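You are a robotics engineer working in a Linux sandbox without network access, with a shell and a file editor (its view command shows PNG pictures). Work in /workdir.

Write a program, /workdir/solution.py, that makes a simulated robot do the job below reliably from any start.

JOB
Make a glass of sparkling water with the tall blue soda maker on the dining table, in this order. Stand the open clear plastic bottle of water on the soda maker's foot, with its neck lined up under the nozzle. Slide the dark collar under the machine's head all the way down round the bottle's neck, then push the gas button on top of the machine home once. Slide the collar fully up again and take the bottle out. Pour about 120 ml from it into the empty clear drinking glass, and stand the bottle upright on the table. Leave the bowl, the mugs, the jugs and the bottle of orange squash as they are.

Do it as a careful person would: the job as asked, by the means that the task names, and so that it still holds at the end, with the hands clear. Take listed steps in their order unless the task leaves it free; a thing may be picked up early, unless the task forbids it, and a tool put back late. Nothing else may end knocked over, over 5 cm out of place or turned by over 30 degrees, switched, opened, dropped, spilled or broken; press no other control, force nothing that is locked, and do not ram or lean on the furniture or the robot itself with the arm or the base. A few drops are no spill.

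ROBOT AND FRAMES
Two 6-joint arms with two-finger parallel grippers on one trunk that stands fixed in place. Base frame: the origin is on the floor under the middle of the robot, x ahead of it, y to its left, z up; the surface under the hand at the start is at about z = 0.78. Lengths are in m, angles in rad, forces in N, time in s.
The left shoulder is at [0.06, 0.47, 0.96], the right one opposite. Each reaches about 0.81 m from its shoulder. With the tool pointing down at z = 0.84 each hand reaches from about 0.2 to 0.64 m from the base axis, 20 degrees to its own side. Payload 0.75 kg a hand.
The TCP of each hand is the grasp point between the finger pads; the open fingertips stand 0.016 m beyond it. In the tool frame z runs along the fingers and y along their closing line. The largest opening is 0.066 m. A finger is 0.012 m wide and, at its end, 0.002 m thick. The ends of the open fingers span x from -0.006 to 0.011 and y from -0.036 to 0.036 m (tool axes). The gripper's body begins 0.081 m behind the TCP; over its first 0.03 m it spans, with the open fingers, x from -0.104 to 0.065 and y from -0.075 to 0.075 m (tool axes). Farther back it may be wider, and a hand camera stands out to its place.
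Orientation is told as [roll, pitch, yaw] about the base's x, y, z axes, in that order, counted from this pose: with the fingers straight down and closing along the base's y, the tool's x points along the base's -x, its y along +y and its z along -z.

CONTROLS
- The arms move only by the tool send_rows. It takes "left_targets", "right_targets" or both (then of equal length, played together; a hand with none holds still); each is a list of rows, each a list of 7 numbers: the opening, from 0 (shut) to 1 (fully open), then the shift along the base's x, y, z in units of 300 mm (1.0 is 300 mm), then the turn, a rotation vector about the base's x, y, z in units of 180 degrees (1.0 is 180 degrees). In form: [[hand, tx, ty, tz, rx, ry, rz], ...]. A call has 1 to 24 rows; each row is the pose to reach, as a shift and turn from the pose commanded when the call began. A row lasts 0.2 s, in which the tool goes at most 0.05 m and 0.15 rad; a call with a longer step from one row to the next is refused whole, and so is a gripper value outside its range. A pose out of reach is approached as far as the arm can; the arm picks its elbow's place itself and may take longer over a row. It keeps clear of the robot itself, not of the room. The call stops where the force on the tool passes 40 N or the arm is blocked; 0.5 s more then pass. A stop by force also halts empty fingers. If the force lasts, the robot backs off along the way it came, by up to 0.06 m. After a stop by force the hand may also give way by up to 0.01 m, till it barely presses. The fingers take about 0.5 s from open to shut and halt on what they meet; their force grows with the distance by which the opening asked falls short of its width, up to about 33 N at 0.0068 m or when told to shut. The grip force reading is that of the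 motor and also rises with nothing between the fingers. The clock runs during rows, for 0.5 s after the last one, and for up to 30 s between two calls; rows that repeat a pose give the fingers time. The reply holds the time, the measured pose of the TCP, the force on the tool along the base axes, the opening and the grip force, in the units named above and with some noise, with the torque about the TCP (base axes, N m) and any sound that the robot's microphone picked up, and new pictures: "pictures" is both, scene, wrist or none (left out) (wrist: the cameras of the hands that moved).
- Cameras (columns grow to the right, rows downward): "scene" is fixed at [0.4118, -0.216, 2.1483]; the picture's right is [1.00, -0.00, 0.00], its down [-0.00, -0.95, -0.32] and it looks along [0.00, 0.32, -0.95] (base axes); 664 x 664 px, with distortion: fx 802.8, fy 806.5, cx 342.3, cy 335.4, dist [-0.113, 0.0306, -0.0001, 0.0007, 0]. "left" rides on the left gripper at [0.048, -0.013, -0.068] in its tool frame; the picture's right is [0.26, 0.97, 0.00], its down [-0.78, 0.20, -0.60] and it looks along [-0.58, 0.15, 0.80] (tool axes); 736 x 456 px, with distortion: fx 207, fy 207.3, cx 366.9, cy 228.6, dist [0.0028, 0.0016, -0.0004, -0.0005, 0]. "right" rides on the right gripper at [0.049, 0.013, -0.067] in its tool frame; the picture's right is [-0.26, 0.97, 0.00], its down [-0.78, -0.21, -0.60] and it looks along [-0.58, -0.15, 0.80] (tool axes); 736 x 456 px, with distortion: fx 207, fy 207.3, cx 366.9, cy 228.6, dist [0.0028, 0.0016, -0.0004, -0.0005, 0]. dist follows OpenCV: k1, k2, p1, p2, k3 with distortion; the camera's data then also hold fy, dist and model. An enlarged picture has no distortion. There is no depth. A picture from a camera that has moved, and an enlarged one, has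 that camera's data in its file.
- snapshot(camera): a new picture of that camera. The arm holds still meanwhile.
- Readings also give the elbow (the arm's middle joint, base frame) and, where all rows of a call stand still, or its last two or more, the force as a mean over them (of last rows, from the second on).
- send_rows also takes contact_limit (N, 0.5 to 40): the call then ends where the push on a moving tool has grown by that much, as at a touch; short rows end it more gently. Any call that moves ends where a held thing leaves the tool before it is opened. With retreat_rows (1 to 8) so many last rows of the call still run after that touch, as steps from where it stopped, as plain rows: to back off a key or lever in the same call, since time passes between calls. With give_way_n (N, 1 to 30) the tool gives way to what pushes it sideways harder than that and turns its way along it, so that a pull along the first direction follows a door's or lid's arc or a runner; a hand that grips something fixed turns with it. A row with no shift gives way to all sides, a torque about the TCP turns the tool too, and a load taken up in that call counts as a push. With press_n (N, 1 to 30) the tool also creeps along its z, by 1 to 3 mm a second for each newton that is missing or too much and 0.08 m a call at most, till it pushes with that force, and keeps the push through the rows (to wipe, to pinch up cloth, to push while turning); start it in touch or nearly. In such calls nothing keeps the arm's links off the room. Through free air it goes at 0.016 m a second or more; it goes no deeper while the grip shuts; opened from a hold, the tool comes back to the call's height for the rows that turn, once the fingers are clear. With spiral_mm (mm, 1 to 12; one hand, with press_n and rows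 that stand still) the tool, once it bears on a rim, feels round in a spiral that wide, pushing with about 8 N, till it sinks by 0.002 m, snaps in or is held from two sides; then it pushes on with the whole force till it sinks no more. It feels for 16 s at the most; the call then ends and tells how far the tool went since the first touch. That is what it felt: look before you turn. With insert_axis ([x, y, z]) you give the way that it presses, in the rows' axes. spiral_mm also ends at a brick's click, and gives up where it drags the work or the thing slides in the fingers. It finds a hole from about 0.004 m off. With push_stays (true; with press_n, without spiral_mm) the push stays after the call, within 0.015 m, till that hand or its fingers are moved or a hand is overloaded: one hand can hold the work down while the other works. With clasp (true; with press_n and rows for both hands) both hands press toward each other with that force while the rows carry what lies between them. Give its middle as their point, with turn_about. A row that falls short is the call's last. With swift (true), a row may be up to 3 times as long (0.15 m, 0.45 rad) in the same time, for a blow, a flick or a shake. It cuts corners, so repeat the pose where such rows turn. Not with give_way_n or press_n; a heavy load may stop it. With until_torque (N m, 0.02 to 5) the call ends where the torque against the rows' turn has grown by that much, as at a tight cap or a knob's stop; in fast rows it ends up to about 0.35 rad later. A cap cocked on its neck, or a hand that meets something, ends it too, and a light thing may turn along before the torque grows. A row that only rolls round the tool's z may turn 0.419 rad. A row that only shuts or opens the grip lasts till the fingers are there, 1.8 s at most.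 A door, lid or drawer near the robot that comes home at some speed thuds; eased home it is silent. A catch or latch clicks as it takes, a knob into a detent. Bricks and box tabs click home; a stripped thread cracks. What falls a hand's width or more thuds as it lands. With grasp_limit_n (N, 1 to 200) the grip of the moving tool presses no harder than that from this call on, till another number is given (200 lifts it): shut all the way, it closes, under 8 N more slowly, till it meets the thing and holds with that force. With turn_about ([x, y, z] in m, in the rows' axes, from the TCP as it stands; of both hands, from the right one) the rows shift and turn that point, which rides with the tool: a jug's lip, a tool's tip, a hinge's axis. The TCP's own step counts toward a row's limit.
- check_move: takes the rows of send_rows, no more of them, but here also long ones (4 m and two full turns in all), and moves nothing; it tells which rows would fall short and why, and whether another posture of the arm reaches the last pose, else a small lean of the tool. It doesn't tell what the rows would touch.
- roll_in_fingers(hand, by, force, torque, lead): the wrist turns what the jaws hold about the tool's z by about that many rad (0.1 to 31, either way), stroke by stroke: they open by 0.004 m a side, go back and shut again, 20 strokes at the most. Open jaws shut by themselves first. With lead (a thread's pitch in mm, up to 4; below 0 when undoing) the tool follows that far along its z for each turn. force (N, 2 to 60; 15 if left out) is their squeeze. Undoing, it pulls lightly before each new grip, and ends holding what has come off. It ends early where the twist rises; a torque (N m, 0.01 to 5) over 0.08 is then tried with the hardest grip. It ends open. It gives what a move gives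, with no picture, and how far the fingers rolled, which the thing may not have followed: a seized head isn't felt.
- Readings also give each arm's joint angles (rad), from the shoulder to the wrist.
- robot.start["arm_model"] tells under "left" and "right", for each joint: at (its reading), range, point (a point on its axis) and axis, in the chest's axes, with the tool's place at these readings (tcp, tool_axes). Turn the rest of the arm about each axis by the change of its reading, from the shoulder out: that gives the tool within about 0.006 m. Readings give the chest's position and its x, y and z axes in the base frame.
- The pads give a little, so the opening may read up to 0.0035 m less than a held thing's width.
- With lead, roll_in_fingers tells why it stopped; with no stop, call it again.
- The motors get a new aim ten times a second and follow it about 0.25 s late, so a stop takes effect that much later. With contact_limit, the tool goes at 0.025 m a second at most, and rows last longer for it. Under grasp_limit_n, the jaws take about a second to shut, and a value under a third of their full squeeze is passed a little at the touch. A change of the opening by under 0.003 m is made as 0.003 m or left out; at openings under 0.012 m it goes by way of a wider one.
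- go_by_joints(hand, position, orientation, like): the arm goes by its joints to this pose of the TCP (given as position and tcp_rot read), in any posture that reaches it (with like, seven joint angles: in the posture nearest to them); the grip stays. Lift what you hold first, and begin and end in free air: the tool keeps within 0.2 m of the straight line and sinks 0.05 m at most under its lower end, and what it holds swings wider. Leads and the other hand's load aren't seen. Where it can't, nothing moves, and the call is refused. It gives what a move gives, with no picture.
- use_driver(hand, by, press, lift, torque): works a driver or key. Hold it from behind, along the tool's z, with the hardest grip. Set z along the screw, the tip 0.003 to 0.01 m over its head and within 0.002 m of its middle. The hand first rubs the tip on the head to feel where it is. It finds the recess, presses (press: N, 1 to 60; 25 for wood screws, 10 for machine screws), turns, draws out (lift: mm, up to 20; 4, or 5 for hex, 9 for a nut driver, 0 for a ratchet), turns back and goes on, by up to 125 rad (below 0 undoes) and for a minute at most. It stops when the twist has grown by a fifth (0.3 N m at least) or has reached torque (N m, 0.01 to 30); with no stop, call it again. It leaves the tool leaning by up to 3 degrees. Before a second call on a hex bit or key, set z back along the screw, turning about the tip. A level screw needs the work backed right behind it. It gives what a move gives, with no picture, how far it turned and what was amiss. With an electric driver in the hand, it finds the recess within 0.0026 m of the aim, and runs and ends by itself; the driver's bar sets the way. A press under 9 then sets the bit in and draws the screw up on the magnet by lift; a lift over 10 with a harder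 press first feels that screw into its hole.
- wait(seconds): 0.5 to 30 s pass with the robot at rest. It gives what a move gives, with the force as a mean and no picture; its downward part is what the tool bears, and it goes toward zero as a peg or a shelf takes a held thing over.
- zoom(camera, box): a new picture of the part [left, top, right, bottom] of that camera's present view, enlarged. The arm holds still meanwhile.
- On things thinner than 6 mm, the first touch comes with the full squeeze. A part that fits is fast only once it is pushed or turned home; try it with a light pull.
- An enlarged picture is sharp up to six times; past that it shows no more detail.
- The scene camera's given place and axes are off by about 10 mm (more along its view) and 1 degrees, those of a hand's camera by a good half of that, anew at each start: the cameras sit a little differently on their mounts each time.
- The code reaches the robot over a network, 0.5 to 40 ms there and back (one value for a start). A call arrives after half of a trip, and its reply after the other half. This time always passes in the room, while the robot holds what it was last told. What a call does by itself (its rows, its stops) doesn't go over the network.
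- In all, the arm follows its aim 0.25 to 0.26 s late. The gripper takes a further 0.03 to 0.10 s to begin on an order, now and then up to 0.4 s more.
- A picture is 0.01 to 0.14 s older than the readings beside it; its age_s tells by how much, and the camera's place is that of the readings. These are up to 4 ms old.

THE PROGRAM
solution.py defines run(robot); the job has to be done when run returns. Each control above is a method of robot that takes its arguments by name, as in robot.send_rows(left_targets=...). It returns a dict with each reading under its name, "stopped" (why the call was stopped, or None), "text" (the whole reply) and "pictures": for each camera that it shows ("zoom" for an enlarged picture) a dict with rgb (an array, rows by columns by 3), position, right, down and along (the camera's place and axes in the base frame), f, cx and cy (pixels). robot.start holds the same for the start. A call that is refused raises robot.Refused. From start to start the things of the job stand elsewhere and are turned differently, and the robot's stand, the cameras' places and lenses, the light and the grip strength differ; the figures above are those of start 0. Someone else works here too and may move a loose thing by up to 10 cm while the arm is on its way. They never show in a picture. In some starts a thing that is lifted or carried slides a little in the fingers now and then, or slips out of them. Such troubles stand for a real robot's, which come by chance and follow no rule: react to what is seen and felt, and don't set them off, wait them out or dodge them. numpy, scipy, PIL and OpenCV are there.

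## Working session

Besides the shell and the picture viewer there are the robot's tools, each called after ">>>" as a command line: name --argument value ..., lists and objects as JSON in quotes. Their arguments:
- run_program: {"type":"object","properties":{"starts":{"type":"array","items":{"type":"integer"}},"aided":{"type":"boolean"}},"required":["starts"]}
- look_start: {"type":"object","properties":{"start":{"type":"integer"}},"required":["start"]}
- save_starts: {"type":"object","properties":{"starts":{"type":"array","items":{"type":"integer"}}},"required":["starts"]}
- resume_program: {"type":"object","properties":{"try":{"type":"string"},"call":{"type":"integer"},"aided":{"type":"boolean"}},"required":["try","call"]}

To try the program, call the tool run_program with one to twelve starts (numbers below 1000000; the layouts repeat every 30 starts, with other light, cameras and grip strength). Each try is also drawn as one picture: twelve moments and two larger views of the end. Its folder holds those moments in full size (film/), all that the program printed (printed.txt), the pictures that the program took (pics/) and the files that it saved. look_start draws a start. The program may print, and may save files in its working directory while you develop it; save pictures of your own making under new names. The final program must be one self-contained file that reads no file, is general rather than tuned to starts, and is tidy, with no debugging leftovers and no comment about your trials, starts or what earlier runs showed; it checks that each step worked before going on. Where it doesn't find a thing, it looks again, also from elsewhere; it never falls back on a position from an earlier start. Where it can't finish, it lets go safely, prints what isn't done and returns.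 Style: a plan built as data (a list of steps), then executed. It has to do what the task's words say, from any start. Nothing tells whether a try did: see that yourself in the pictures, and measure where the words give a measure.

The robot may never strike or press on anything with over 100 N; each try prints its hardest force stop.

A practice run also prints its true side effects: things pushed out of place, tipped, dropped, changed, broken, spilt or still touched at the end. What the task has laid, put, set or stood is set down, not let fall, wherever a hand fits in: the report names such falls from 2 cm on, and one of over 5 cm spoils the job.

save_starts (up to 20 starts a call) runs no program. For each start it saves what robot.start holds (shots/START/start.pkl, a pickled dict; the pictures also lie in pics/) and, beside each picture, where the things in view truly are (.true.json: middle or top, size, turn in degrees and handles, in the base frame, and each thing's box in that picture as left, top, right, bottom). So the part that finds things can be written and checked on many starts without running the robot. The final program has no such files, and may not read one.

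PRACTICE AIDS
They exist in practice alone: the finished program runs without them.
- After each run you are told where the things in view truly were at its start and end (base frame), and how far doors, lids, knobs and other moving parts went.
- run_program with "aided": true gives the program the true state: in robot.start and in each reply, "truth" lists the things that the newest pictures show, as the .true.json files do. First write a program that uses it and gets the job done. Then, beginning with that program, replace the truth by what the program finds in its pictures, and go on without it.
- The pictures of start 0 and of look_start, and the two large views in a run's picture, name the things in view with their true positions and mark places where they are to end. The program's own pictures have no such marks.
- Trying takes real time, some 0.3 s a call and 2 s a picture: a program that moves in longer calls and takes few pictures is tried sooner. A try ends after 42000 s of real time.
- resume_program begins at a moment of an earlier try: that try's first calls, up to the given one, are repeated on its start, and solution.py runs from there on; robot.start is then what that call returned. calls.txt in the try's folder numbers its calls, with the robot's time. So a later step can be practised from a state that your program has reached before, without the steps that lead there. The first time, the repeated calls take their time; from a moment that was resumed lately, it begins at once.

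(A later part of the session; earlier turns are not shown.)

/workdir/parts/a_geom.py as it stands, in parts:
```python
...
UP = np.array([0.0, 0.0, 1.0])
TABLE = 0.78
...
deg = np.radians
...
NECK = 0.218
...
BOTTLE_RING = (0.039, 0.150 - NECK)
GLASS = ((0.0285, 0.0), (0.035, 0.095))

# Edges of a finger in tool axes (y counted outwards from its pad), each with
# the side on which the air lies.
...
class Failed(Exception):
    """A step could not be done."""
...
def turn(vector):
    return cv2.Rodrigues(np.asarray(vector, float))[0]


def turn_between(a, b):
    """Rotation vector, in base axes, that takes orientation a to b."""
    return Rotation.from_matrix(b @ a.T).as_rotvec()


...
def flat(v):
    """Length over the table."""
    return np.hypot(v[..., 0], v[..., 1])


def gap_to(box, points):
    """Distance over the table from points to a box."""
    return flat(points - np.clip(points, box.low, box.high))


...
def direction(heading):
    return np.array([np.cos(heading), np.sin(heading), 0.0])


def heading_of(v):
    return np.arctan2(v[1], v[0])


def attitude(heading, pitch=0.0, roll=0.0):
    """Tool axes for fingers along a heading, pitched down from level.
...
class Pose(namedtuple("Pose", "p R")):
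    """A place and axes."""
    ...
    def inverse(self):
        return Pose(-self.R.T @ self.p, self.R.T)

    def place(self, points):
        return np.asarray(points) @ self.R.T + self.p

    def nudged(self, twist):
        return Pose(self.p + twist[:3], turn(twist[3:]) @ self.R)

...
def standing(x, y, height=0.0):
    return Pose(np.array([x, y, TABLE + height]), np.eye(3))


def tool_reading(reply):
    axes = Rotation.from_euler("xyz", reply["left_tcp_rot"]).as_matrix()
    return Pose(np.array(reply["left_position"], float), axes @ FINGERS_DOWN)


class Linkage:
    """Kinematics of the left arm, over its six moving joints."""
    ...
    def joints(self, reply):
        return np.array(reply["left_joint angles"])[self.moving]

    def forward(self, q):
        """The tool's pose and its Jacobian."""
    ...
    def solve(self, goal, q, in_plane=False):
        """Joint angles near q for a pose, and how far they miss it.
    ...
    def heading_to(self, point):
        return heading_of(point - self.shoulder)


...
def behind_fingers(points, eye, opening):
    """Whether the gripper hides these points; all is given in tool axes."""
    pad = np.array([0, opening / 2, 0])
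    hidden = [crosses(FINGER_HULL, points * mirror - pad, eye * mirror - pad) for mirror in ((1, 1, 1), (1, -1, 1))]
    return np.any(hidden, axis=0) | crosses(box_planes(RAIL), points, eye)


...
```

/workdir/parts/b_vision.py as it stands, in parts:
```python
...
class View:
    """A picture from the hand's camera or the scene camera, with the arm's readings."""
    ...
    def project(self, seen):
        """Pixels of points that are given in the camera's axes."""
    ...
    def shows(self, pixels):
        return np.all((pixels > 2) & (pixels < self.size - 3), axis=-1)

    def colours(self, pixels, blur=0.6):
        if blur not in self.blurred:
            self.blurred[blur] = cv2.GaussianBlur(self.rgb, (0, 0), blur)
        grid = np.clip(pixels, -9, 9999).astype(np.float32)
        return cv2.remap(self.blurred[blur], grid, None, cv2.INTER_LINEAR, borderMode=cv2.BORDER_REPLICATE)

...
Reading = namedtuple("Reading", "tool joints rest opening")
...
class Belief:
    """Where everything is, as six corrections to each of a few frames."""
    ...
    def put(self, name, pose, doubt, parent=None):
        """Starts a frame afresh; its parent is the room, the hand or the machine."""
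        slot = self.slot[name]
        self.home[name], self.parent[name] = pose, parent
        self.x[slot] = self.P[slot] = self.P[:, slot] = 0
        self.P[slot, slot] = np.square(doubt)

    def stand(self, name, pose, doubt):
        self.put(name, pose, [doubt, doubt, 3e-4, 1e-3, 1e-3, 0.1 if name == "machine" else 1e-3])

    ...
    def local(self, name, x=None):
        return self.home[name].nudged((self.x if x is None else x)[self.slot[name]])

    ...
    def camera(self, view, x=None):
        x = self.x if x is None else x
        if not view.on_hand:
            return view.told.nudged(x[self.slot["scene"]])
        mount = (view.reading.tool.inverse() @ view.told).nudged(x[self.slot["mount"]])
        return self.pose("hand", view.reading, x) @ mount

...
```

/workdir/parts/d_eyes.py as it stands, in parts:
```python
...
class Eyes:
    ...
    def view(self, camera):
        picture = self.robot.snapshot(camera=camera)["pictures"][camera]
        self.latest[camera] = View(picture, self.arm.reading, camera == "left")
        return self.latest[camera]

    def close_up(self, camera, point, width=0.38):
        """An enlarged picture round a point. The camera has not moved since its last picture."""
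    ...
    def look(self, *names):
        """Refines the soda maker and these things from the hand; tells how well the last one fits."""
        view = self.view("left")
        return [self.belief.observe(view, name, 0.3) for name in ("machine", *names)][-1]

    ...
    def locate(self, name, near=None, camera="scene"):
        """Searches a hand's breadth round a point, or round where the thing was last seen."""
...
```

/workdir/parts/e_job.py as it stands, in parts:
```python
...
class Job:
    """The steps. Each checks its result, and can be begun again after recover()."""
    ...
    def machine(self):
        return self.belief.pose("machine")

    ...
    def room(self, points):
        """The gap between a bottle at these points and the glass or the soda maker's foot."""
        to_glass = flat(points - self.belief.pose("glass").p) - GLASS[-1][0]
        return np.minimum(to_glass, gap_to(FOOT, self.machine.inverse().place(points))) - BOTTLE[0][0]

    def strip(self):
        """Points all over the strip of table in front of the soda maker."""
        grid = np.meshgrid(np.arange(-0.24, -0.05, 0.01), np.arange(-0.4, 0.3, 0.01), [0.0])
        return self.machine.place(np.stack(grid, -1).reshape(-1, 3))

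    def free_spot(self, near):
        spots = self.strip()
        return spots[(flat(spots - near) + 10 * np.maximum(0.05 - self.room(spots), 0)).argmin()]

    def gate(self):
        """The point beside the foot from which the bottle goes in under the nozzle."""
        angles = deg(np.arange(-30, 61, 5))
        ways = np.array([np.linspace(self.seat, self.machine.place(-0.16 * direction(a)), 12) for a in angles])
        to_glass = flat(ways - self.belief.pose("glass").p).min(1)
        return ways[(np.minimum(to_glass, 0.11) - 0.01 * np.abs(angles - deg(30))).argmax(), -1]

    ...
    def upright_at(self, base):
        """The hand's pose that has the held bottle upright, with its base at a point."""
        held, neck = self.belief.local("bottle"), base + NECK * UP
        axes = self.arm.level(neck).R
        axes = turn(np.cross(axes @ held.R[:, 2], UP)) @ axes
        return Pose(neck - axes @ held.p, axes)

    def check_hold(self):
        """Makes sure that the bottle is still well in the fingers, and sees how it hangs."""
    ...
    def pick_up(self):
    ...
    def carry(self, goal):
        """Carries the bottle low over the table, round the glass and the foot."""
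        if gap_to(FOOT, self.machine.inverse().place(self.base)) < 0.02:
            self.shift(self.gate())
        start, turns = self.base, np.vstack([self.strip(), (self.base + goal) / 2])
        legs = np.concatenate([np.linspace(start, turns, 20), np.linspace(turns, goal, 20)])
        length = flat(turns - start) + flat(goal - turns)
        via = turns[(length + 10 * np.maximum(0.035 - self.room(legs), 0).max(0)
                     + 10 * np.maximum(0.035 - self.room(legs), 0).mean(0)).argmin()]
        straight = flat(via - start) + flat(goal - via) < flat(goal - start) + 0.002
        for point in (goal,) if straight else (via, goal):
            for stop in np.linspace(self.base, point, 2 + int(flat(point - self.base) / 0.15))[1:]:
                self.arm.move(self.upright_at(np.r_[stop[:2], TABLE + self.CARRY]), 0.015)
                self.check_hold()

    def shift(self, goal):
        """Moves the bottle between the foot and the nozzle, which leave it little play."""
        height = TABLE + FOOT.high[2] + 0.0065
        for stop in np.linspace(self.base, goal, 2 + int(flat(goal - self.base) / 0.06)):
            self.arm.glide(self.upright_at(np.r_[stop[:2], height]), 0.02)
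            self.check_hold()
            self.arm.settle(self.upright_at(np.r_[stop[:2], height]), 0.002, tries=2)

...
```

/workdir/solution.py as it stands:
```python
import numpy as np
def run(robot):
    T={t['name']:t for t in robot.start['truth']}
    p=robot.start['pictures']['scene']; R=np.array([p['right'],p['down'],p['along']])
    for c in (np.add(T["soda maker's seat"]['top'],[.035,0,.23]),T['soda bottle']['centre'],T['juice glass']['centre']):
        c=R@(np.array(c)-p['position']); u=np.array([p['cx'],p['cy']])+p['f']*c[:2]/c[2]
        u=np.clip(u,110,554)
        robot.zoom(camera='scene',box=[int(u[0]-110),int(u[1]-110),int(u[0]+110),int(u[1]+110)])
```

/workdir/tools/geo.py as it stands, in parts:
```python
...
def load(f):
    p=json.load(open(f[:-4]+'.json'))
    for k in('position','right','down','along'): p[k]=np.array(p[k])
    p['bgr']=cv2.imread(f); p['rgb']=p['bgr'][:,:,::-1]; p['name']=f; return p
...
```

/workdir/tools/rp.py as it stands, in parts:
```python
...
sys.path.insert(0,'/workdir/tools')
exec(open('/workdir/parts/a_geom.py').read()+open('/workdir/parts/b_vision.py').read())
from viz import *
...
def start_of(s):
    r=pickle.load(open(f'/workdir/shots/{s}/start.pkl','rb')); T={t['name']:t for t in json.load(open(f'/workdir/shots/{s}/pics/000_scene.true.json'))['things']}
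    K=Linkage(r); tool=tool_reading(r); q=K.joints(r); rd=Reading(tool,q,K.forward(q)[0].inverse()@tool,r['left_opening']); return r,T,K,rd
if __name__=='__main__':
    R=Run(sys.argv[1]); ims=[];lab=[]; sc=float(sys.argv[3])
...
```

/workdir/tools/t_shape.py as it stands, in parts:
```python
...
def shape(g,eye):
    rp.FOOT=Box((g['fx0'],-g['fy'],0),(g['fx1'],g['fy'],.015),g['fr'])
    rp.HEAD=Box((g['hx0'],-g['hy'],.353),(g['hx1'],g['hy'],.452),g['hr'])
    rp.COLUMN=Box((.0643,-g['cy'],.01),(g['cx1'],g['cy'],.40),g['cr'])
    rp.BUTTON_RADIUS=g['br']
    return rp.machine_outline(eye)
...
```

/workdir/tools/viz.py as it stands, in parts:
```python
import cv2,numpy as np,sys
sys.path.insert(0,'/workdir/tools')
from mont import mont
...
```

View /workdir/view/a.png

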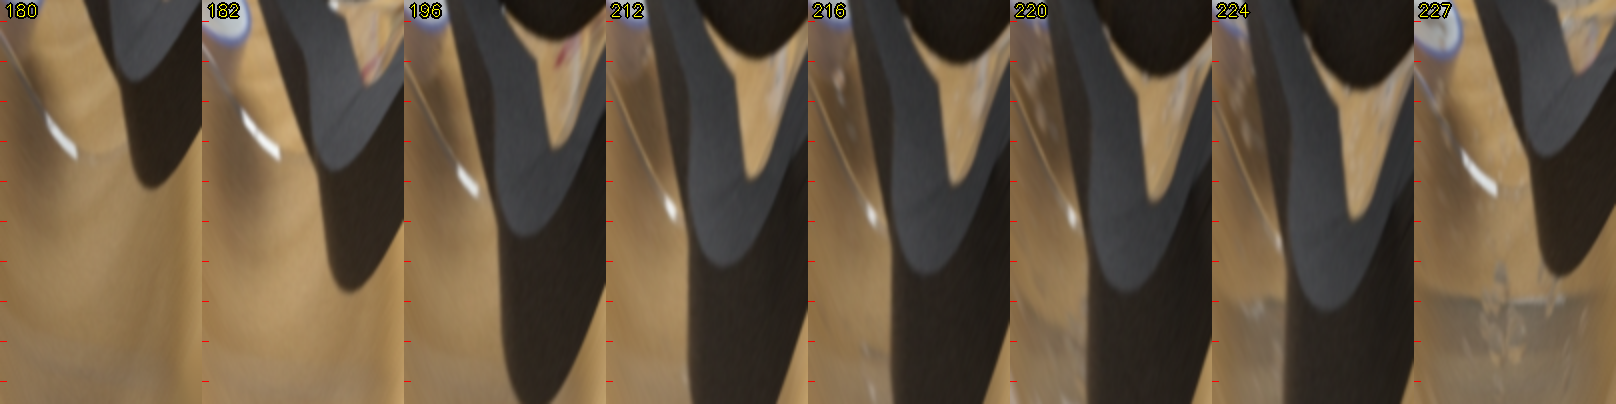

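```bash
cd /workdir; cat > parts/f_pour.py <<'E'


# ---------------------------------------------------------------- pouring

def volume_at(level):
    """What the glass holds up to a height over the table."""
    (r0, floor), (r1, rim) = GLASS_INSIDE
    radius = r0 + (r1 - r0) * (level - floor) / (rim - floor)
    return max(0.0, 1e6 * np.pi * (level - floor) * (r0 * r0 + r0 * radius + radius * radius) / 3)


def water_level(belief, view):
    """The height at which the glass's far wall turns darker downwards."""
    relative = belief.relative(view, "glass")
    heights = np.arange(0.002, 0.08, 0.0005)
    angles = heading_of(-relative.inverse().p) + deg(np.arange(-70, 71, 2.0))
    radii = np.interp(heights, *np.array(GLASS_INSIDE).T[::-1])[:, None]
    wall = relative.place(np.stack([radii * np.cos(angles), radii * np.sin(angles),
                                    heights[:, None] + 0 * angles], -1))
    lens = belief.pose("hand", view.reading).inverse() @ belief.camera(view)
    pixels = view.project(wall)
    shown = view.shows(pixels) & ~behind_fingers(lens.place(wall).reshape(-1, 3), lens.p,
                                                 view.reading.opening).reshape(wall.shape[:2])
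    red = view.colours(pixels)[..., 0]
    step = np.clip((red[4:] - red[:-4]) / (red[4:] + red[:-4] + 20) / 0.04, -1, 1) * (shown[4:] & shown[:-4])
    score = step.sum(1) / np.maximum((shown[4:] & shown[:-4]).sum(1), 10)
    return heights[2:-2][score.argmax()], score.max()


class Pour:
    """Rolls the held bottle over the glass, mouth to the left, and watches the water rise."""

    LOOK = deg(68)  # a tilt at which nothing flows and the hand's camera sees into the glass

    def __init__(self, job):
        self.job, self.arm, self.eyes, self.belief = job, job.arm, job.eyes, job.belief
        self.heading = self.tilt = 0.0

    def pose(self, tilt):
        held, glass = self.belief.local("bottle"), self.belief.pose("glass").p
        ahead, left = direction(self.heading), direction(self.heading + np.pi / 2)
        axes, tip = attitude(self.heading), turn(-tilt * ahead)
        axes = tip @ turn(np.cross(axes @ held.R[:, 2], UP)) @ axes
        height = max(0.135, 0.228 * np.cos(tilt) + 0.023 * np.sin(tilt) + Job.CARRY)
        lip = glass - (0.002 + 0.105 * max(0, 1 - tilt / deg(65))) * left - 0.004 * ahead + height * UP
        return Pose(lip - tip @ (0.016 * left + (0.228 - NECK) * UP) - axes @ held.p, axes)

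    def choose_heading(self):
        """Points the fingers as straight from the shoulder as the joints' limits allow."""
        links = self.job.links
        for offset in deg(np.arange(0, 76, 12.5)):
            self.heading = links.heading_to(self.belief.pose("glass").p) + offset
            q = links.solve(self.arm.level(self.pose(0).p), self.arm.joints, True)[0]
            for tilt in deg(np.arange(0, 101, 20)):
                q, miss = links.solve(self.pose(tilt), q)
                if miss > 0.001 or np.abs(q[:, None] - links.limits).min() < 0.2:
                    break
            else:
                return
        raise Failed("the glass is out of reach")

    def tip_to(self, tilt, pace=0.015):
        path = [self.arm.joints]
        for part in np.linspace(self.tilt, tilt, 2 + int(abs(tilt - self.tilt) / 0.08))[1:]:
            path.append(self.arm.solve(self.pose(part), path[-1], False))
        self.tilt = tilt
        self.arm.travel(path, pace)

    def run(self, volume):
        job = self.job
        job.pick_up()
        if not self.eyes.locate("glass"):
            job.carry(job.free_spot(job.machine.place((-0.15, -0.28, 0))))
            self.eyes.locate("glass")
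        self.choose_heading()
        job.carry((self.pose(0) @ self.belief.local("bottle")).p)
        self.eyes.locate("glass")
        self.arm.move(self.pose(0), 0.015, False)
        try:
            for tilt in (deg(30), deg(52), self.LOOK):
                self.tip_to(tilt)
                job.check_hold()
                self.eyes.close_up("scene", self.belief.pose("glass").p)
            self.eyes.close_up("left", self.belief.pose("glass").p + 0.05 * UP, 0.2)
            for tilt in deg(np.r_[72, 75:100:1.0]):
                self.tip_to(tilt, 0.008)
                self.arm.wait(1.5)
                level, score = water_level(self.belief, self.eyes.view("left"))
                print("   tilt", round(np.degrees(tilt), 1), "level", round(level, 4), round(score, 2), round(volume_at(level)))
                if score > 0.5 and 0.044 < level < 0.058 and getattr(self, "wet", 0):
                    break
                self.wet = getattr(self, "wet", 0) or (score > 0.5 and 0.012 < level < 0.044)
            self.tip_to(self.LOOK, 0.02)
            self.arm.wait(2)
            level, score = water_level(self.belief, self.eyes.view("left"))
            print("   final level", round(level, 4), round(score, 2), round(volume_at(level)))
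            self.eyes.close_up("left", self.belief.pose("glass").p + 0.05 * UP, 0.2)
        finally:
            self.tip_to(0.0, 0.02)
            self.arm.move(job.upright_at(np.r_[job.base[:2], TABLE + Job.CARRY]), 0.015)
E
python3 - <<'E'
s=open('/workdir/parts/a_geom.py').read()
s=s.replace('''GLASS = ((0.0285, 0.0), (0.035, 0.095))
''','''GLASS = ((0.0285, 0.0), (0.035, 0.095))
GLASS_INSIDE = ((0.0266, 0.004), (0.0328, 0.095))
''')
open('/workdir/parts/a_geom.py','w').write(s)
E
cat > parts/dev_log.py <<'E'


# ---- DEV
import pickle, copy, time, traceback, sys
LOG = []
TRUTH = {}
JOB = []
STD = ('left_', 'right_', 'chest', 'clock', 'left joints', 'right joints')
def mm(v): return np.round(np.asarray(v) * 1000, 1).tolist()
def dg(v): return np.round(np.degrees(v), 1).tolist()
def callers(): return '<'.join(f.name for f in traceback.extract_stack()[::-1] if f.name not in ('g', 'callers', 'play', 'travel', 'attempt', 'run', 'wrapped', '<module>', '<listcomp>', '<genexpr>', '__init__', 'view') and 'solution' in f.filename)
def state(b): return dict(x=b.x.copy(), P=b.P.copy(), home={k: tuple(v) for k, v in b.home.items()}, parent=dict(b.parent))
def armstate(a): return dict(aim=a.aim.copy(), lag_up=a.lag_up.copy(), lag_down=a.lag_down.copy(), grip=a.grip, strained=a.strained)
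class Spy:
    def __init__(s, robot):
        s._r = robot; s.start = robot.start; s.Refused = robot.Refused; s.n = 0; s.t = 0; s._truth(robot.start)
    def _truth(s, r):
        for t in r.get('truth', []) or []: TRUTH[t['name']] = dict(t, n=s.n)
    def __getattr__(s, k):
        f = getattr(s._r, k)
        def g(**kw):
            r = f(**kw); s.n += 1; s._truth(r); s.t = r.get('clock', s.t)
            if k in ('send_rows', 'wait', 'go_by_joints'):
                extra = [l for l in r['text'].split('\n') if l.strip() and not l.startswith(STD)]
                LOG.append(dict(k=k, n=s.n, kw=kw, r={a: b for a, b in r.items() if a not in ('pictures', 'text')}, by=callers()))
                j = JOB[0]; a = j.arm
                if 'machine' in j.belief.home:
                    q = j.links.joints(r); tool = tool_reading(r); rd = Reading(tool, q, j.links.forward(q)[0].inverse() @ tool, 0); p = j.belief.pose('hand', rd)
                    print(f"{s.n} t{s.t:.0f} {callers()[:60]} {mm(j.machine.inverse().place(p.p))} F{np.round(r['left_ft_force']).astype(int).tolist()} op {r['left_opening']}", *(['!!', r['stopped'], extra] if extra or r['stopped'] else []))
            return r
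        return g
def versus(job):
    b = job.belief; m = b.pose('machine'); o = ''
    seat = TRUTH.get("soda maker's seat")
    if seat:
        org = np.array(seat['top']) - [0, 0, .015]
        for n, tn, off in (('bottle', 'soda bottle', .114 - NECK), ('glass', 'juice glass', .0475)):
            if n in b.home and tn in TRUTH and TRUTH[tn]['n'] == job.arm.robot.n:
                p = m.inverse() @ b.pose(n, job.arm.reading); t = TRUTH[tn]
                o += f" {n} true {mm(t['centre'] - org)} tilt {t['tilt']} err {mm(p.place([0, 0, off]) - (t['centre'] - org))};"
        c = TRUTH.get('soda maker collar'); o += f" collar {c and c['now']}/{-b.local('collar').p[2]:.4f}"
    return o
_view_init = View.__init__
def _logged_view(self, picture, reading, on_hand):
    _view_init(self, picture, reading, on_hand)
    p = dict(picture); p['rgb'] = cv2.imencode('.png', np.ascontiguousarray(p['rgb']))[1]
    j = JOB[0]
    LOG.append(dict(k='view', n=j.arm.robot.n, tag=[], by=callers(), on_hand=on_hand, view=(p, (tuple(reading.tool), reading.joints, tuple(reading.rest), reading.opening)),
                    state=state(j.belief), arm=armstate(j.arm), truth=copy.deepcopy(TRUTH)))
    self.entry = LOG[-1]; self.shares = []
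View.__init__ = _logged_view
_observe = Belief.observe
def _logged_observe(self, view, name, needed):
    share = _observe(self, view, name, needed); view.shares.append((name, round(float(share), 2)))
    if name not in view.entry['tag']: view.entry['tag'].append(name)
    view.entry['after'] = state(self)
    return share
Belief.observe = _logged_observe
def _after(cls, name):
    f = getattr(cls, name)
    def wrapped(self, *a, **k):
        r = f(self, *a, **k); j = JOB[0]; e = [l for l in LOG if l['k'] == 'view'][-1]; e['after'] = state(j.belief)
        held = f" held {mm(j.belief.local('bottle').p)} {dg(j.belief.local('bottle').R[1:, 2])} lean {dg(j.belief.pose('bottle', j.arm.reading).R[:2, 2])}" if j.holding else ''
        base = f" base {mm(j.machine.inverse().place(j.base))}" if 'bottle' in j.belief.home and 'bottle' in a else ''
        print(f"   {e['n']} {name} {a[:1]} -> {np.round(r, 2)} {SHARES}{base}{held}{versus(j)}"); SHARES.clear()
        return r
    setattr(cls, name, wrapped)
SHARES = []
def _sharing(self, view, name, needed):
    s = _logged_observe(self, view, name, needed); SHARES.append(round(float(s), 2)); return s
Belief.observe = _sharing
_after(Eyes, 'look'); _after(Eyes, 'locate')
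_job_init = Job.__init__
def _job(self, robot): JOB[:] = [self]; _job_init(self, robot)
Job.__init__ = _job
_run = run
def run(robot):
    robot = Spy(robot)
    try:
        _run(robot)
        if 'AFTER' in globals(): AFTER(JOB[0])
    except Exception: print(traceback.format_exc())
    pickle.dump(dict(log=LOG, start={k: v for k, v in robot.start.items() if k != 'pictures'}), open('log.pkl', 'wb'))
    print('\n' * 1500)
E
cat > parts/dev_after.py <<'E'
def AFTER(job):
    """side views of the glass and the bottle, to measure the level"""
    arm, eyes = job.arm, job.eyes
    g = job.belief.pose('glass').p
    eyes.close_up('scene', g + .04 * UP, .16)
    for side in (0, 1):
        try:
            d = flat(g - job.links.shoulder); h = job.links.heading_to(g)
            p = job.links.shoulder + max(d - .11, .27) * direction(h - (.45 if d < .42 else 0)); p[2] = TABLE + (.14 if side else .19)
            arm.rise(job.links.heading_to(p), deg(35)); arm.move(arm.level(p, deg(50)))
            eyes.look(); eyes.close_up('left', g + .05 * UP, .16)
            break
        except Failed as e: print(e)
    arm.rise(h, deg(35))
E
cat > build.sh <<'E'
#!/bin/sh
cd /workdir/parts
cat a_geom.py b_vision.py c_arm.py d_eyes.py e_job.py f_pour.py z_plan.py "$@" > ../solution.py
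python3 -m py_compile ../solution.py
E
chmod +x build.sh; ./build.sh dev_log.py dev_after.py; python3 - <<'E'
# offline check of the pour headings
import sys; sys.path.insert(0,'/workdir/tools')
import pickle,json
exec(open('/workdir/solution.py').read().split('# ---- DEV')[0])
class R: pass
for s in range(30):
    r=R(); r.start=pickle.load(open(f'/workdir/shots/{s}/start.pkl','rb')); T={t['name']:t for t in json.load(open(f'/workdir/shots/{s}/pics/000_scene.true.json'))['things']}
    j=Job(r); B=j.belief; B.stand('machine',standing(*T["soda maker's seat"]['top'][:2]),.001); B.stand('glass',standing(*T['juice glass']['centre'][:2]),.001)
    B.put('bottle',Pose(np.zeros(3),attitude(0).T),[.001]*6,'hand')
    q=j.links.solve(j.arm.level(j.gate()+.24*UP),np.array([.5,0,2.4,0,-.9,0]),True)[0]; j.arm.reading=j.arm.reading._replace(joints=q)
    p=Pour(j); p.choose_heading(); g=B.pose('glass').p
    q=j.links.solve(j.arm.level(p.pose(0).p),q,True)[0]; Q=[]
    for t in (0,30,60,75,90): q=j.links.solve(p.pose(deg(t)),q)[0]; Q.append(q)
    print(s,round(flat(g-j.links.shoulder),2),round(np.degrees(p.heading-j.links.heading_to(g))),Q[0].round(1),Q[-1].round(1),'gate',(j.gate()-j.seat).round(2)[:2],'room',round(j.room(p.pose(0).p),3))
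E
```

```text
0 0.46 0 [ 0.5  0.1  2.3  0.6 -1.  -0.3] [ 0.1  0.4  2.5  0.  -1.3  1.6] gate [-0.14 -0.08] room 0.021
1 0.4 0 [ 0.9 -0.   2.5  0.7 -1.  -0.4] [ 0.4  0.3  2.7  0.1 -1.4  1.6] gate [-0.14 -0.08] room 0.049
2 0.31 25 [ 1.3  0.1  2.4  1.3 -1.4 -0.7] [ 1.1  0.3  2.8  1.1 -1.5  1.5] gate [-0.14 -0.08] room 0.049
3 0.34 0 [ 1.1 -0.2  2.7  0.8 -1.1 -0.4] [ 0.4  0.3  2.9  0.1 -1.6  1.6] gate [-0.14 -0.08] room 0.049
4 0.44 0 [ 0.7  0.1  2.4  0.6 -1.  -0.4] [ 0.2  0.4  2.5  0.1 -1.3  1.6] gate [-0.14 -0.08] room 0.004
5 0.34 0 [ 1.2 -0.2  2.7  0.8 -1.1 -0.4] [ 0.6  0.3  2.9  0.1 -1.6  1.6] gate [-0.14 -0.08] room 0.049
6 0.41 0 [ 1.2 -0.   2.5  0.7 -1.  -0.4] [ 0.7  0.3  2.7  0.1 -1.4  1.6] gate [-0.14 -0.08] room 0.049
7 0.28 25 [ 1.   0.   2.5  1.4 -1.5 -0.6] [ 0.8  0.3  2.9  1.2 -1.6  1.6] gate [-0.14 -0.08] room 0.049
8 0.28 25 [ 1.   0.   2.5  1.4 -1.5 -0.6] [ 0.8  0.3  2.9  1.2 -1.6  1.6] gate [-0.14 -0.08] room 0.049
9 0.34 0 [ 1.  -0.2  2.7  0.8 -1.1 -0.4] [ 0.3  0.3  2.9  0.1 -1.6  1.6] gate [-0.14 -0.08] room 0.049
10 0.39 0 [ 0.7 -0.1  2.6  0.7 -1.  -0.4] [ 0.2  0.3  2.7  0.1 -1.4  1.6] gate [-0.14 -0.08] room 0.049
11 0.37 0 [ 0.8 -0.1  2.6  0.7 -1.1 -0.4] [ 0.2  0.3  2.8  0.1 -1.5  1.6] gate [-0.14 -0.08] room 0.049
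12 0.36 0 [ 0.9 -0.1  2.6  0.8 -1.1 -0.4] [ 0.3  0.3  2.8  0.1 -1.5  1.6] gate [-0.14 -0.08] room 0.049
13 0.29 25 [ 1.   0.   2.4  1.4 -1.4 -0.7] [ 0.8  0.3  2.8  1.1 -1.6  1.6] gate [-0.14 -0.08] room 0.049
14 0.35 0 [ 1.3 -0.1  2.7  0.8 -1.1 -0.4] [ 0.7  0.3  2.8  0.1 -1.5  1.6] gate [-0.14 -0.08] room 0.049
15 0.29 25 [ 1.3  0.   2.4  1.4 -1.4 -0.7] [ 1.1  0.3  2.8  1.1 -1.6  1.6] gate [-0.14 -0.08] room 0.049
16 0.38 0 [ 1.  -0.1  2.6  0.7 -1.1 -0.4] [ 0.5  0.3  2.7  0.1 -1.5  1.6] gate [-0.14 -0.08] room 0.049
17 0.39 0 [ 0.9 -0.   2.5  0.7 -1.  -0.4] [ 0.4  0.3  2.7  0.1 -1.4  1.6] gate [-0.14 -0.08] room 0.049
18 0.33 0 [ 1.1 -0.2  2.7  0.9 -1.1 -0.5] [ 0.4  0.3  2.9  0.1 -1.6  1.6] gate [-0.14 -0.08] room 0.049
19 0.47 0 [ 0.5  0.1  2.3  0.5 -0.9 -0.3] [ 0.1  0.4  2.4  0.  -1.2  1.6] gate [-0.14 -0.08] room 0.003
20 0.44 0 [ 0.7  0.1  2.4  0.6 -1.  -0.4] [ 0.2  0.4  2.5  0.1 -1.3  1.6] gate [-0.14 -0.08] room 0.005
21 0.48 0 [ 0.7  0.1  2.3  0.5 -0.9 -0.3] [ 0.3  0.4  2.4  0.  -1.2  1.6] gate [-0.14 -0.08] room -0.022
22 0.4 0 [ 0.9 -0.   2.5  0.7 -1.  -0.4] [ 0.4  0.3  2.7  0.1 -1.4  1.6] gate [-0.14 -0.08] room 0.049
23 0.39 0 [ 0.7 -0.1  2.6  0.7 -1.  -0.4] [ 0.2  0.3  2.7  0.1 -1.4  1.6] gate [-0.14 -0.08] room 0.046
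24 0.46 0 [ 0.6  0.1  2.3  0.6 -0.9 -0.3] [ 0.2  0.4  2.5  0.  -1.3  1.6] gate [-0.14 -0.08] room -0.018
25 0.45 0 [ 0.8  0.1  2.4  0.6 -1.  -0.4] [ 0.4  0.4  2.5  0.1 -1.3  1.6] gate [-0.14 -0.08] room 0.029
26 0.44 0 [ 0.8  0.1  2.4  0.6 -1.  -0.4] [ 0.4  0.4  2.5  0.1 -1.3  1.6] gate [-0.14 -0.08] room 0.036
27 0.39 0 [ 0.6 -0.   2.5  0.7 -1.  -0.4] [ 0.1  0.3  2.7  0.1 -1.4  1.6] gate [-0.14 -0.08] room 0.049
28 0.4 0 [ 0.9 -0.   2.5  0.7 -1.  -0.4] [ 0.4  0.3  2.7  0.1 -1.4  1.6] gate [-0.14 -0.08] room 0.049
29 0.49 0 [ 0.6  0.2  2.2  0.5 -0.9 -0.3] [ 0.2  0.4  2.4  0.  -1.2  1.6] gate [-0.14 -0.08] room -0.032
```

```bash
cd /workdir; python3 - <<'E'
s=open('parts/e_job.py').read()
s=s.replace('''        if gap_to(FOOT, self.machine.inverse().place(self.base)) < 0.02:
            self.shift(self.gate())
''','''        if flat(self.base - self.seat) < 0.06:
            self.shift(self.gate())
''')
open('parts/e_job.py','w').write(s)
E
./build.sh dev_log.py dev_after.py
```

```text
(no output)
```

>>> run_program --starts '[0,7,17]' --aided true

```text
start 0: the program ran to its end; ended at 2 s after 3 calls; force stops 0; side effects: none; picture: runs/016_start0/film.png
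truly, at the start (base frame, m): soda bottle middle [0.362, -0.013, 0.894], turned 2.0 degrees; soda maker's seat top [0.59, 0.2, 0.795], turned -90.0 degrees; soda maker collar middle [0.585, 0.2, 1.15], slid to 0.0006 (shut 0.0, open 0.095); soda maker gas button middle [0.61, 0.2, 1.236], slid to -0.0 (shut 0.0, open 0.004); juice glass middle [0.521, 0.448, 0.828], turned 114.0 degrees; dining table top [0.44, -0.08, 0.78], turned 90.0 degrees
truly, at the end (base frame, m): soda bottle middle [0.362, -0.013, 0.894], turned 2.0 degrees; soda maker's seat top [0.59, 0.2, 0.795], turned -90.0 degrees; soda maker collar middle [0.585, 0.2, 1.15], slid to 0.0006 (shut 0.0, open 0.095); soda maker gas button middle [0.61, 0.2, 1.236], slid to -0.0 (shut 0.0, open 0.004); juice glass middle [0.521, 0.448, 0.828], turned 114.0 degrees; dining table top [0.44, -0.08, 0.78], turned 90.0 degrees
truly, parts that move: soda maker collar slides from 0 (shut) to 95 (open) mm: 0.6 at the start, 0.6 to 0.6 on the way, 0.6 at the end; soda maker gas button slides from 0 (shut) to 4 (open) mm: -0 at the start, -0 to -0 on the way, -0 at the end
^^^^^^^^^^^^^^^^
  File "solution.py", line 1322, in wrapped
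    print(f"   {e['n']} {name} {a[:1]} -> {np.round(r, 2)} {SHARES}{base}{held}{versus(j)}"); SHARES.clear()
                                           ~~~~~~~~^^^^^^
    return _wrapfunc(a, 'round', decimals=decimals, out=out)
    return _wrapit(obj, method, *args, **kwds)
    result = getattr(arr, method)(*args, **kwds)
numpy._core._exceptions._UFuncOutputCastingError: Cannot cast ufunc 'multiply' output from dtype('float64') to dtype('bool') with casting rule 'same_kind'

start 7: the program ran to its end; ended at 2 s after 3 calls; force stops 0; side effects: none; picture: runs/016_start7/film.png
truly, at the start (base frame, m): soda bottle middle [0.39, -0.097, 0.894], turned 98.0 degrees; soda maker's seat top [0.59, 0.2, 0.795], turned -90.0 degrees; soda maker collar middle [0.585, 0.2, 1.15], slid to 0.0006 (shut 0.0, open 0.095); soda maker gas button middle [0.61, 0.2, 1.236], slid to -0.0 (shut 0.0, open 0.004); juice glass middle [0.336, 0.462, 0.828], turned 36.0 degrees; dining table top [0.44, -0.08, 0.78], turned 90.0 degrees
truly, at the end (base frame, m): soda bottle middle [0.39, -0.097, 0.894], turned 98.0 degrees; soda maker's seat top [0.59, 0.2, 0.795], turned -90.0 degrees; soda maker collar middle [0.585, 0.2, 1.15], slid to 0.0006 (shut 0.0, open 0.095); soda maker gas button middle [0.61, 0.2, 1.236], slid to -0.0 (shut 0.0, open 0.004); juice glass middle [0.336, 0.462, 0.828], turned 36.0 degrees; dining table top [0.44, -0.08, 0.78], turned 90.0 degrees
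truly, parts that move: soda maker collar slides from 0 (shut) to 95 (open) mm: 0.6 at the start, 0.6 to 0.6 on the way, 0.6 at the end; soda maker gas button slides from 0 (shut) to 4 (open) mm: -0 at the start, -0 to -0 on the way, -0 at the end
^^^^^^^^^^^^^^^^
  File "solution.py", line 1322, in wrapped
    print(f"   {e['n']} {name} {a[:1]} -> {np.round(r, 2)} {SHARES}{base}{held}{versus(j)}"); SHARES.clear()
                                           ~~~~~~~~^^^^^^
    return _wrapfunc(a, 'round', decimals=decimals, out=out)
    return _wrapit(obj, method, *args, **kwds)
    result = getattr(arr, method)(*args, **kwds)
numpy._core._exceptions._UFuncOutputCastingError: Cannot cast ufunc 'multiply' output from dtype('float64') to dtype('bool') with casting rule 'same_kind'

start 17: the program ran to its end; ended at 2 s after 3 calls; force stops 0; side effects: none; picture: runs/016_start17/film.png
truly, at the start (base frame, m): soda bottle middle [0.375, 0.045, 0.894], turned 84.0 degrees; soda maker's seat top [0.59, 0.3, 0.795], turned -90.0 degrees; soda maker collar middle [0.585, 0.3, 1.15], slid to 0.0006 (shut 0.0, open 0.095); soda maker gas button middle [0.61, 0.3, 1.236], slid to -0.0 (shut 0.0, open 0.004); juice glass middle [0.431, 0.339, 0.828], turned 31.0 degrees; dining table top [0.44, 0.02, 0.78], turned 90.0 degrees; soda maker middle [0.625, 0.3, 1.006], turned -90.0 degrees
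truly, at the end (base frame, m): soda bottle middle [0.375, 0.045, 0.894], turned 84.0 degrees; soda maker's seat top [0.59, 0.3, 0.795], turned -90.0 degrees; soda maker collar middle [0.585, 0.3, 1.15], slid to 0.0006 (shut 0.0, open 0.095); soda maker gas button middle [0.61, 0.3, 1.236], slid to -0.0 (shut 0.0, open 0.004); juice glass middle [0.431, 0.339, 0.828], turned 31.0 degrees; dining table top [0.44, 0.02, 0.78], turned 90.0 degrees; soda maker middle [0.625, 0.3, 1.006], turned -90.0 degrees
truly, parts that move: soda maker collar slides from 0 (shut) to 95 (open) mm: 0.6 at the start, 0.6 to 0.6 on the way, 0.6 at the end; soda maker gas button slides from 0 (shut) to 4 (open) mm: -0 at the start, -0 to -0 on the way, -0 at the end
^^^^^^^^^^^^^^^^
  File "solution.py", line 1322, in wrapped
    print(f"   {e['n']} {name} {a[:1]} -> {np.round(r, 2)} {SHARES}{base}{held}{versus(j)}"); SHARES.clear()
                                           ~~~~~~~~^^^^^^
    return _wrapfunc(a, 'round', decimals=decimals, out=out)
    return _wrapit(obj, method, *args, **kwds)
    result = getattr(arr, method)(*args, **kwds)
numpy._core._exceptions._UFuncOutputCastingError: Cannot cast ufunc 'multiply' output from dtype('float64') to dtype('bool') with casting rule 'same_kind'
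```

```bash
cd /workdir; sed -i 's/{np.round(r, 2)}/{round(float(r), 2)}/' parts/dev_log.py; cat > tools/mock.py <<'E'
"kinematic smoke test of solution.py: no physics, vision stubbed by the truth"
import sys,pickle,json,os
os.chdir('/tmp')
src=open('/workdir/solution.py').read()
G={'__name__':'solution'}; exec(compile(src.replace("print('\\n' * 1500)","pass"),'solution.py','exec'),G); globals().update({k:v for k,v in G.items() if not k.startswith('__')})
class Robot:
    class Refused(Exception): pass
    def __init__(s,n,script=None):
        s.start=pickle.load(open(f'/workdir/shots/{n}/start.pkl','rb')); s.T={t['name']:t for t in json.load(open(f'/workdir/shots/{n}/pics/000_scene.true.json'))['things']}
        s.K=Linkage(s.start); s.q=s.K.joints(s.start); s.rest=s.K.forward(s.q)[0].inverse()@tool_reading(s.start); s.cmd=s.K.forward(s.q)[0]; s.t=0; s.op=.066; s.n=0; s.floor=None; s.script=script or {}; s.worst=9
        s.seat=np.array(s.T["soda maker's seat"]['top'])
    def reply(s,text='',stopped=None):
        s.n+=1; t=s.K.forward(s.q)[0]@s.rest; q=np.array(s.start['left_joint angles']); q[s.K.moving]=s.q
        return dict(left_position=t.p.tolist(),left_tcp_rot=Rotation.from_matrix(t.R@FINGERS_DOWN).as_euler('xyz').tolist(),**{'left_joint angles':q.tolist()},left_opening=s.op,left_ft_force=[0,0,0],clock=s.t,text=text,stopped=stopped,pictures={})
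    def send_rows(s,left_targets):
        assert 1<=len(left_targets)<=24; o=s.cmd; last=np.zeros(6); text=''
        for r in left_targets:
            tw=np.r_[np.array(r[1:4])*.3,np.array(r[4:])*np.pi]; assert np.linalg.norm(tw[:3]-last[:3])<.05 and np.linalg.norm(turn_between(turn(last[3:]),turn(tw[3:])))<.15,(tw,last); last=tw
            s.cmd=o.nudged(tw); s.q,miss=s.K.solve(s.cmd,s.q); s.t+=.2; assert miss<.01,miss
            s.worst=min(s.worst,np.abs(s.q[:,None]-s.K.limits).min())
        p=s.cmd.p; s.t+=.5
        if r[0]>0: s.op=.066*r[0]
        elif s.op>.035: s.op=.0342 if abs(s.cmd.R[2,0])>.8 and p[2]<1.05 else .006 if p[2]<1.14 else 0
        if p[2]>1.2 and flat(p-s.seat)<.04 and s.cmd.place(FINGERTIP)[2]<1.236: text='heard: click'
        if s.script.get('slip')==s.n: s.op=0; return s.reply(stopped='the held thing left')
        if s.script.get('halt')==s.n: return s.reply(stopped='force')
        return s.reply(text)
    def wait(s,seconds): s.t+=seconds; return s.reply()
    def snapshot(s,camera):
        p=dict(s.start['pictures'][camera])
        if camera=='left':
            c=s.K.forward(s.q)[0]@s.rest@tool_reading(s.start).inverse()@Pose(np.array(p['position']),np.array([p['right'],p['down'],p['along']]).T); p.update(position=c.p,right=c.R[:,0],down=c.R[:,1],along=c.R[:,2])
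        return dict(s.reply(),pictures={camera:p})
    def zoom(s,camera,box):
        h,w=s.start['pictures'][camera]['rgb'].shape[:2]; assert 0<=box[0]<box[2]<=w and 0<=box[1]<box[3]<=h,box
        return dict(s.reply(),pictures={'zoom':s.snapshot(camera)['pictures'][camera]})
def test(n,script=None):
    r=Robot(n,script)
    def sweep(self,view,name,low,high,height=0,*a):
        if name in self.home and self.parent[name] is None: return [(1,self.pose(name))]
        return [(1,standing(*(r.seat if name=='machine' else r.T[{'bottle':'soda bottle','glass':'juice glass'}[name]]['centre'])[:2],height))]
    Belief.sweep=sweep; Belief.fit=lambda self,view,names,x=None,**k:(self.x,self.P,{n:.9 for n in names}); Belief.snap=lambda self,v,n,x:x
    if 'water_level' in G:
        lv=[0.]
        def level(belief,view):
            t=np.degrees(np.arccos(belief.pose('bottle',view.reading).R[2,2])); lv[0]=max(lv[0],.004+(t-83)*.006); return max(lv[0],.004),.9*(lv[0]>.006)
        G['water_level']=level
    G['run'](r); print('== start',n,'t',round(r.t),'calls',r.n,'limit margin',round(r.worst,2))
if __name__=='__main__':
    for n in sys.argv[1].split(','): test(int(n),eval(sys.argv[2]) if len(sys.argv)>2 else None)
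E
./build.sh dev_log.py dev_after.py; python3 tools/mock.py 0,7,17 | grep -v "^[0-9 ]" | head -80
```

```text
Traceback (most recent call last):
ValueError: The truth value of an array with more than one element is ambiguous. Use a.any() or a.all()

== start 0 t 0 calls 7 limit margin 9
Traceback (most recent call last):
ValueError: The truth value of an array with more than one element is ambiguous. Use a.any() or a.all()

== start 7 t 0 calls 7 limit margin 9
Traceback (most recent call last):
ValueError: The truth value of an array with more than one element is ambiguous. Use a.any() or a.all()

== start 17 t 0 calls 7 limit margin 9
```

```bash
cd /workdir; python3 tools/mock.py 0 | tail -32 | cut -c1-200
```

```text
   3 locate ('bottle',) -> 1.0 [0.9, 0.9, 0.9] base [-228.0, -213.0, 0.0]
Traceback (most recent call last):
  File "solution.py", line 1337, in run
    _run(robot)
    ~~~~^^^^^^^
  File "solution.py", line 1249, in run
    trouble = attempt(robot, step.action, job, *step.arguments)
  File "solution.py", line 1239, in attempt
    action(*arguments)
    ~~~~~~^^^^^^^^^^^^
  File "solution.py", line 991, in survey
    self.eyes.find("glass")
    ~~~~~~~~~~~~~~^^^^^^^^^
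  File "solution.py", line 824, in find
    if any(self.locate(name, pose.p, camera) for _, pose in found[:3]):
       ~~~^^^^^^^^^^^^^^^^^^^^^^^^^^^^^^^^^^^^^^^^^^^^^^^^^^^^^^^^^^^^
  File "solution.py", line 824, in <genexpr>
    if any(self.locate(name, pose.p, camera) for _, pose in found[:3]):
           ~~~~~~~~~~~^^^^^^^^^^^^^^^^^^^^^^
  File "solution.py", line 1321, in wrapped
    base = f" base {mm(j.machine.inverse().place(j.base))}" if 'bottle' in j.belief.home and 'bottle' in a else ''
                                                                                             ^^^^^^^^^^^^^
ValueError: The truth value of an array with more than one element is ambiguous. Use a.any() or a.all()

== start 0 t 0 calls 7 limit margin 9
```

```bash
cd /workdir; sed -i "s/and 'bottle' in a else/and a[:1] == ('bottle',) else/" parts/dev_log.py; ./build.sh dev_log.py dev_after.py; python3 tools/mock.py 0,7,17 | grep -v "^[0-9]\|^   [0-9t]" | head -80 | cut -c1-200
```

```text
Done: find the soda maker, the bottle and the glass.
Trying to stand the bottle under the nozzle: the bottle's neck is not under the nozzle.
Trying to stand the bottle under the nozzle: the bottle's neck is not under the nozzle.
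Trying to stand the bottle under the nozzle: the bottle's neck is not under the nozzle.
Trying to stand the bottle under the nozzle: the bottle's neck is not under the nozzle.
Trying to stand the bottle under the nozzle: the bottle's neck is not under the nozzle.
Trying to stand the bottle under the nozzle: the bottle's neck is not under the nozzle.
Not done: stand the bottle under the nozzle; slide the collar down; push the gas button; slide the collar up; take the bottle out; pour 120 ml into the glass; stand the bottle on the table.
== start 0 t 249 calls 253 limit margin 0.15
Done: find the soda maker, the bottle and the glass.
Trying to stand the bottle under the nozzle: the bottle's neck is not under the nozzle.
Trying to stand the bottle under the nozzle: the bottle's neck is not under the nozzle.
Trying to stand the bottle under the nozzle: the bottle's neck is not under the nozzle.
Trying to stand the bottle under the nozzle: the bottle's neck is not under the nozzle.
Trying to stand the bottle under the nozzle: the bottle's neck is not under the nozzle.
Trying to stand the bottle under the nozzle: the bottle's neck is not under the nozzle.
Not done: stand the bottle under the nozzle; slide the collar down; push the gas button; slide the collar up; take the bottle out; pour 120 ml into the glass; stand the bottle on the table.
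== start 7 t 252 calls 254 limit margin 0.15
Done: find the soda maker, the bottle and the glass.
Trying to stand the bottle under the nozzle: the bottle's neck is not under the nozzle.
Trying to stand the bottle under the nozzle: the bottle's neck is not under the nozzle.
Trying to stand the bottle under the nozzle: the bottle's neck is not under the nozzle.
Trying to stand the bottle under the nozzle: the bottle's neck is not under the nozzle.
Trying to stand the bottle under the nozzle: the bottle's neck is not under the nozzle.
Trying to stand the bottle under the nozzle: the bottle's neck is not under the nozzle.
Not done: stand the bottle under the nozzle; slide the collar down; push the gas button; slide the collar up; take the bottle out; pour 120 ml into the glass; stand the bottle on the table.
== start 17 t 236 calls 246 limit margin 0.14
```

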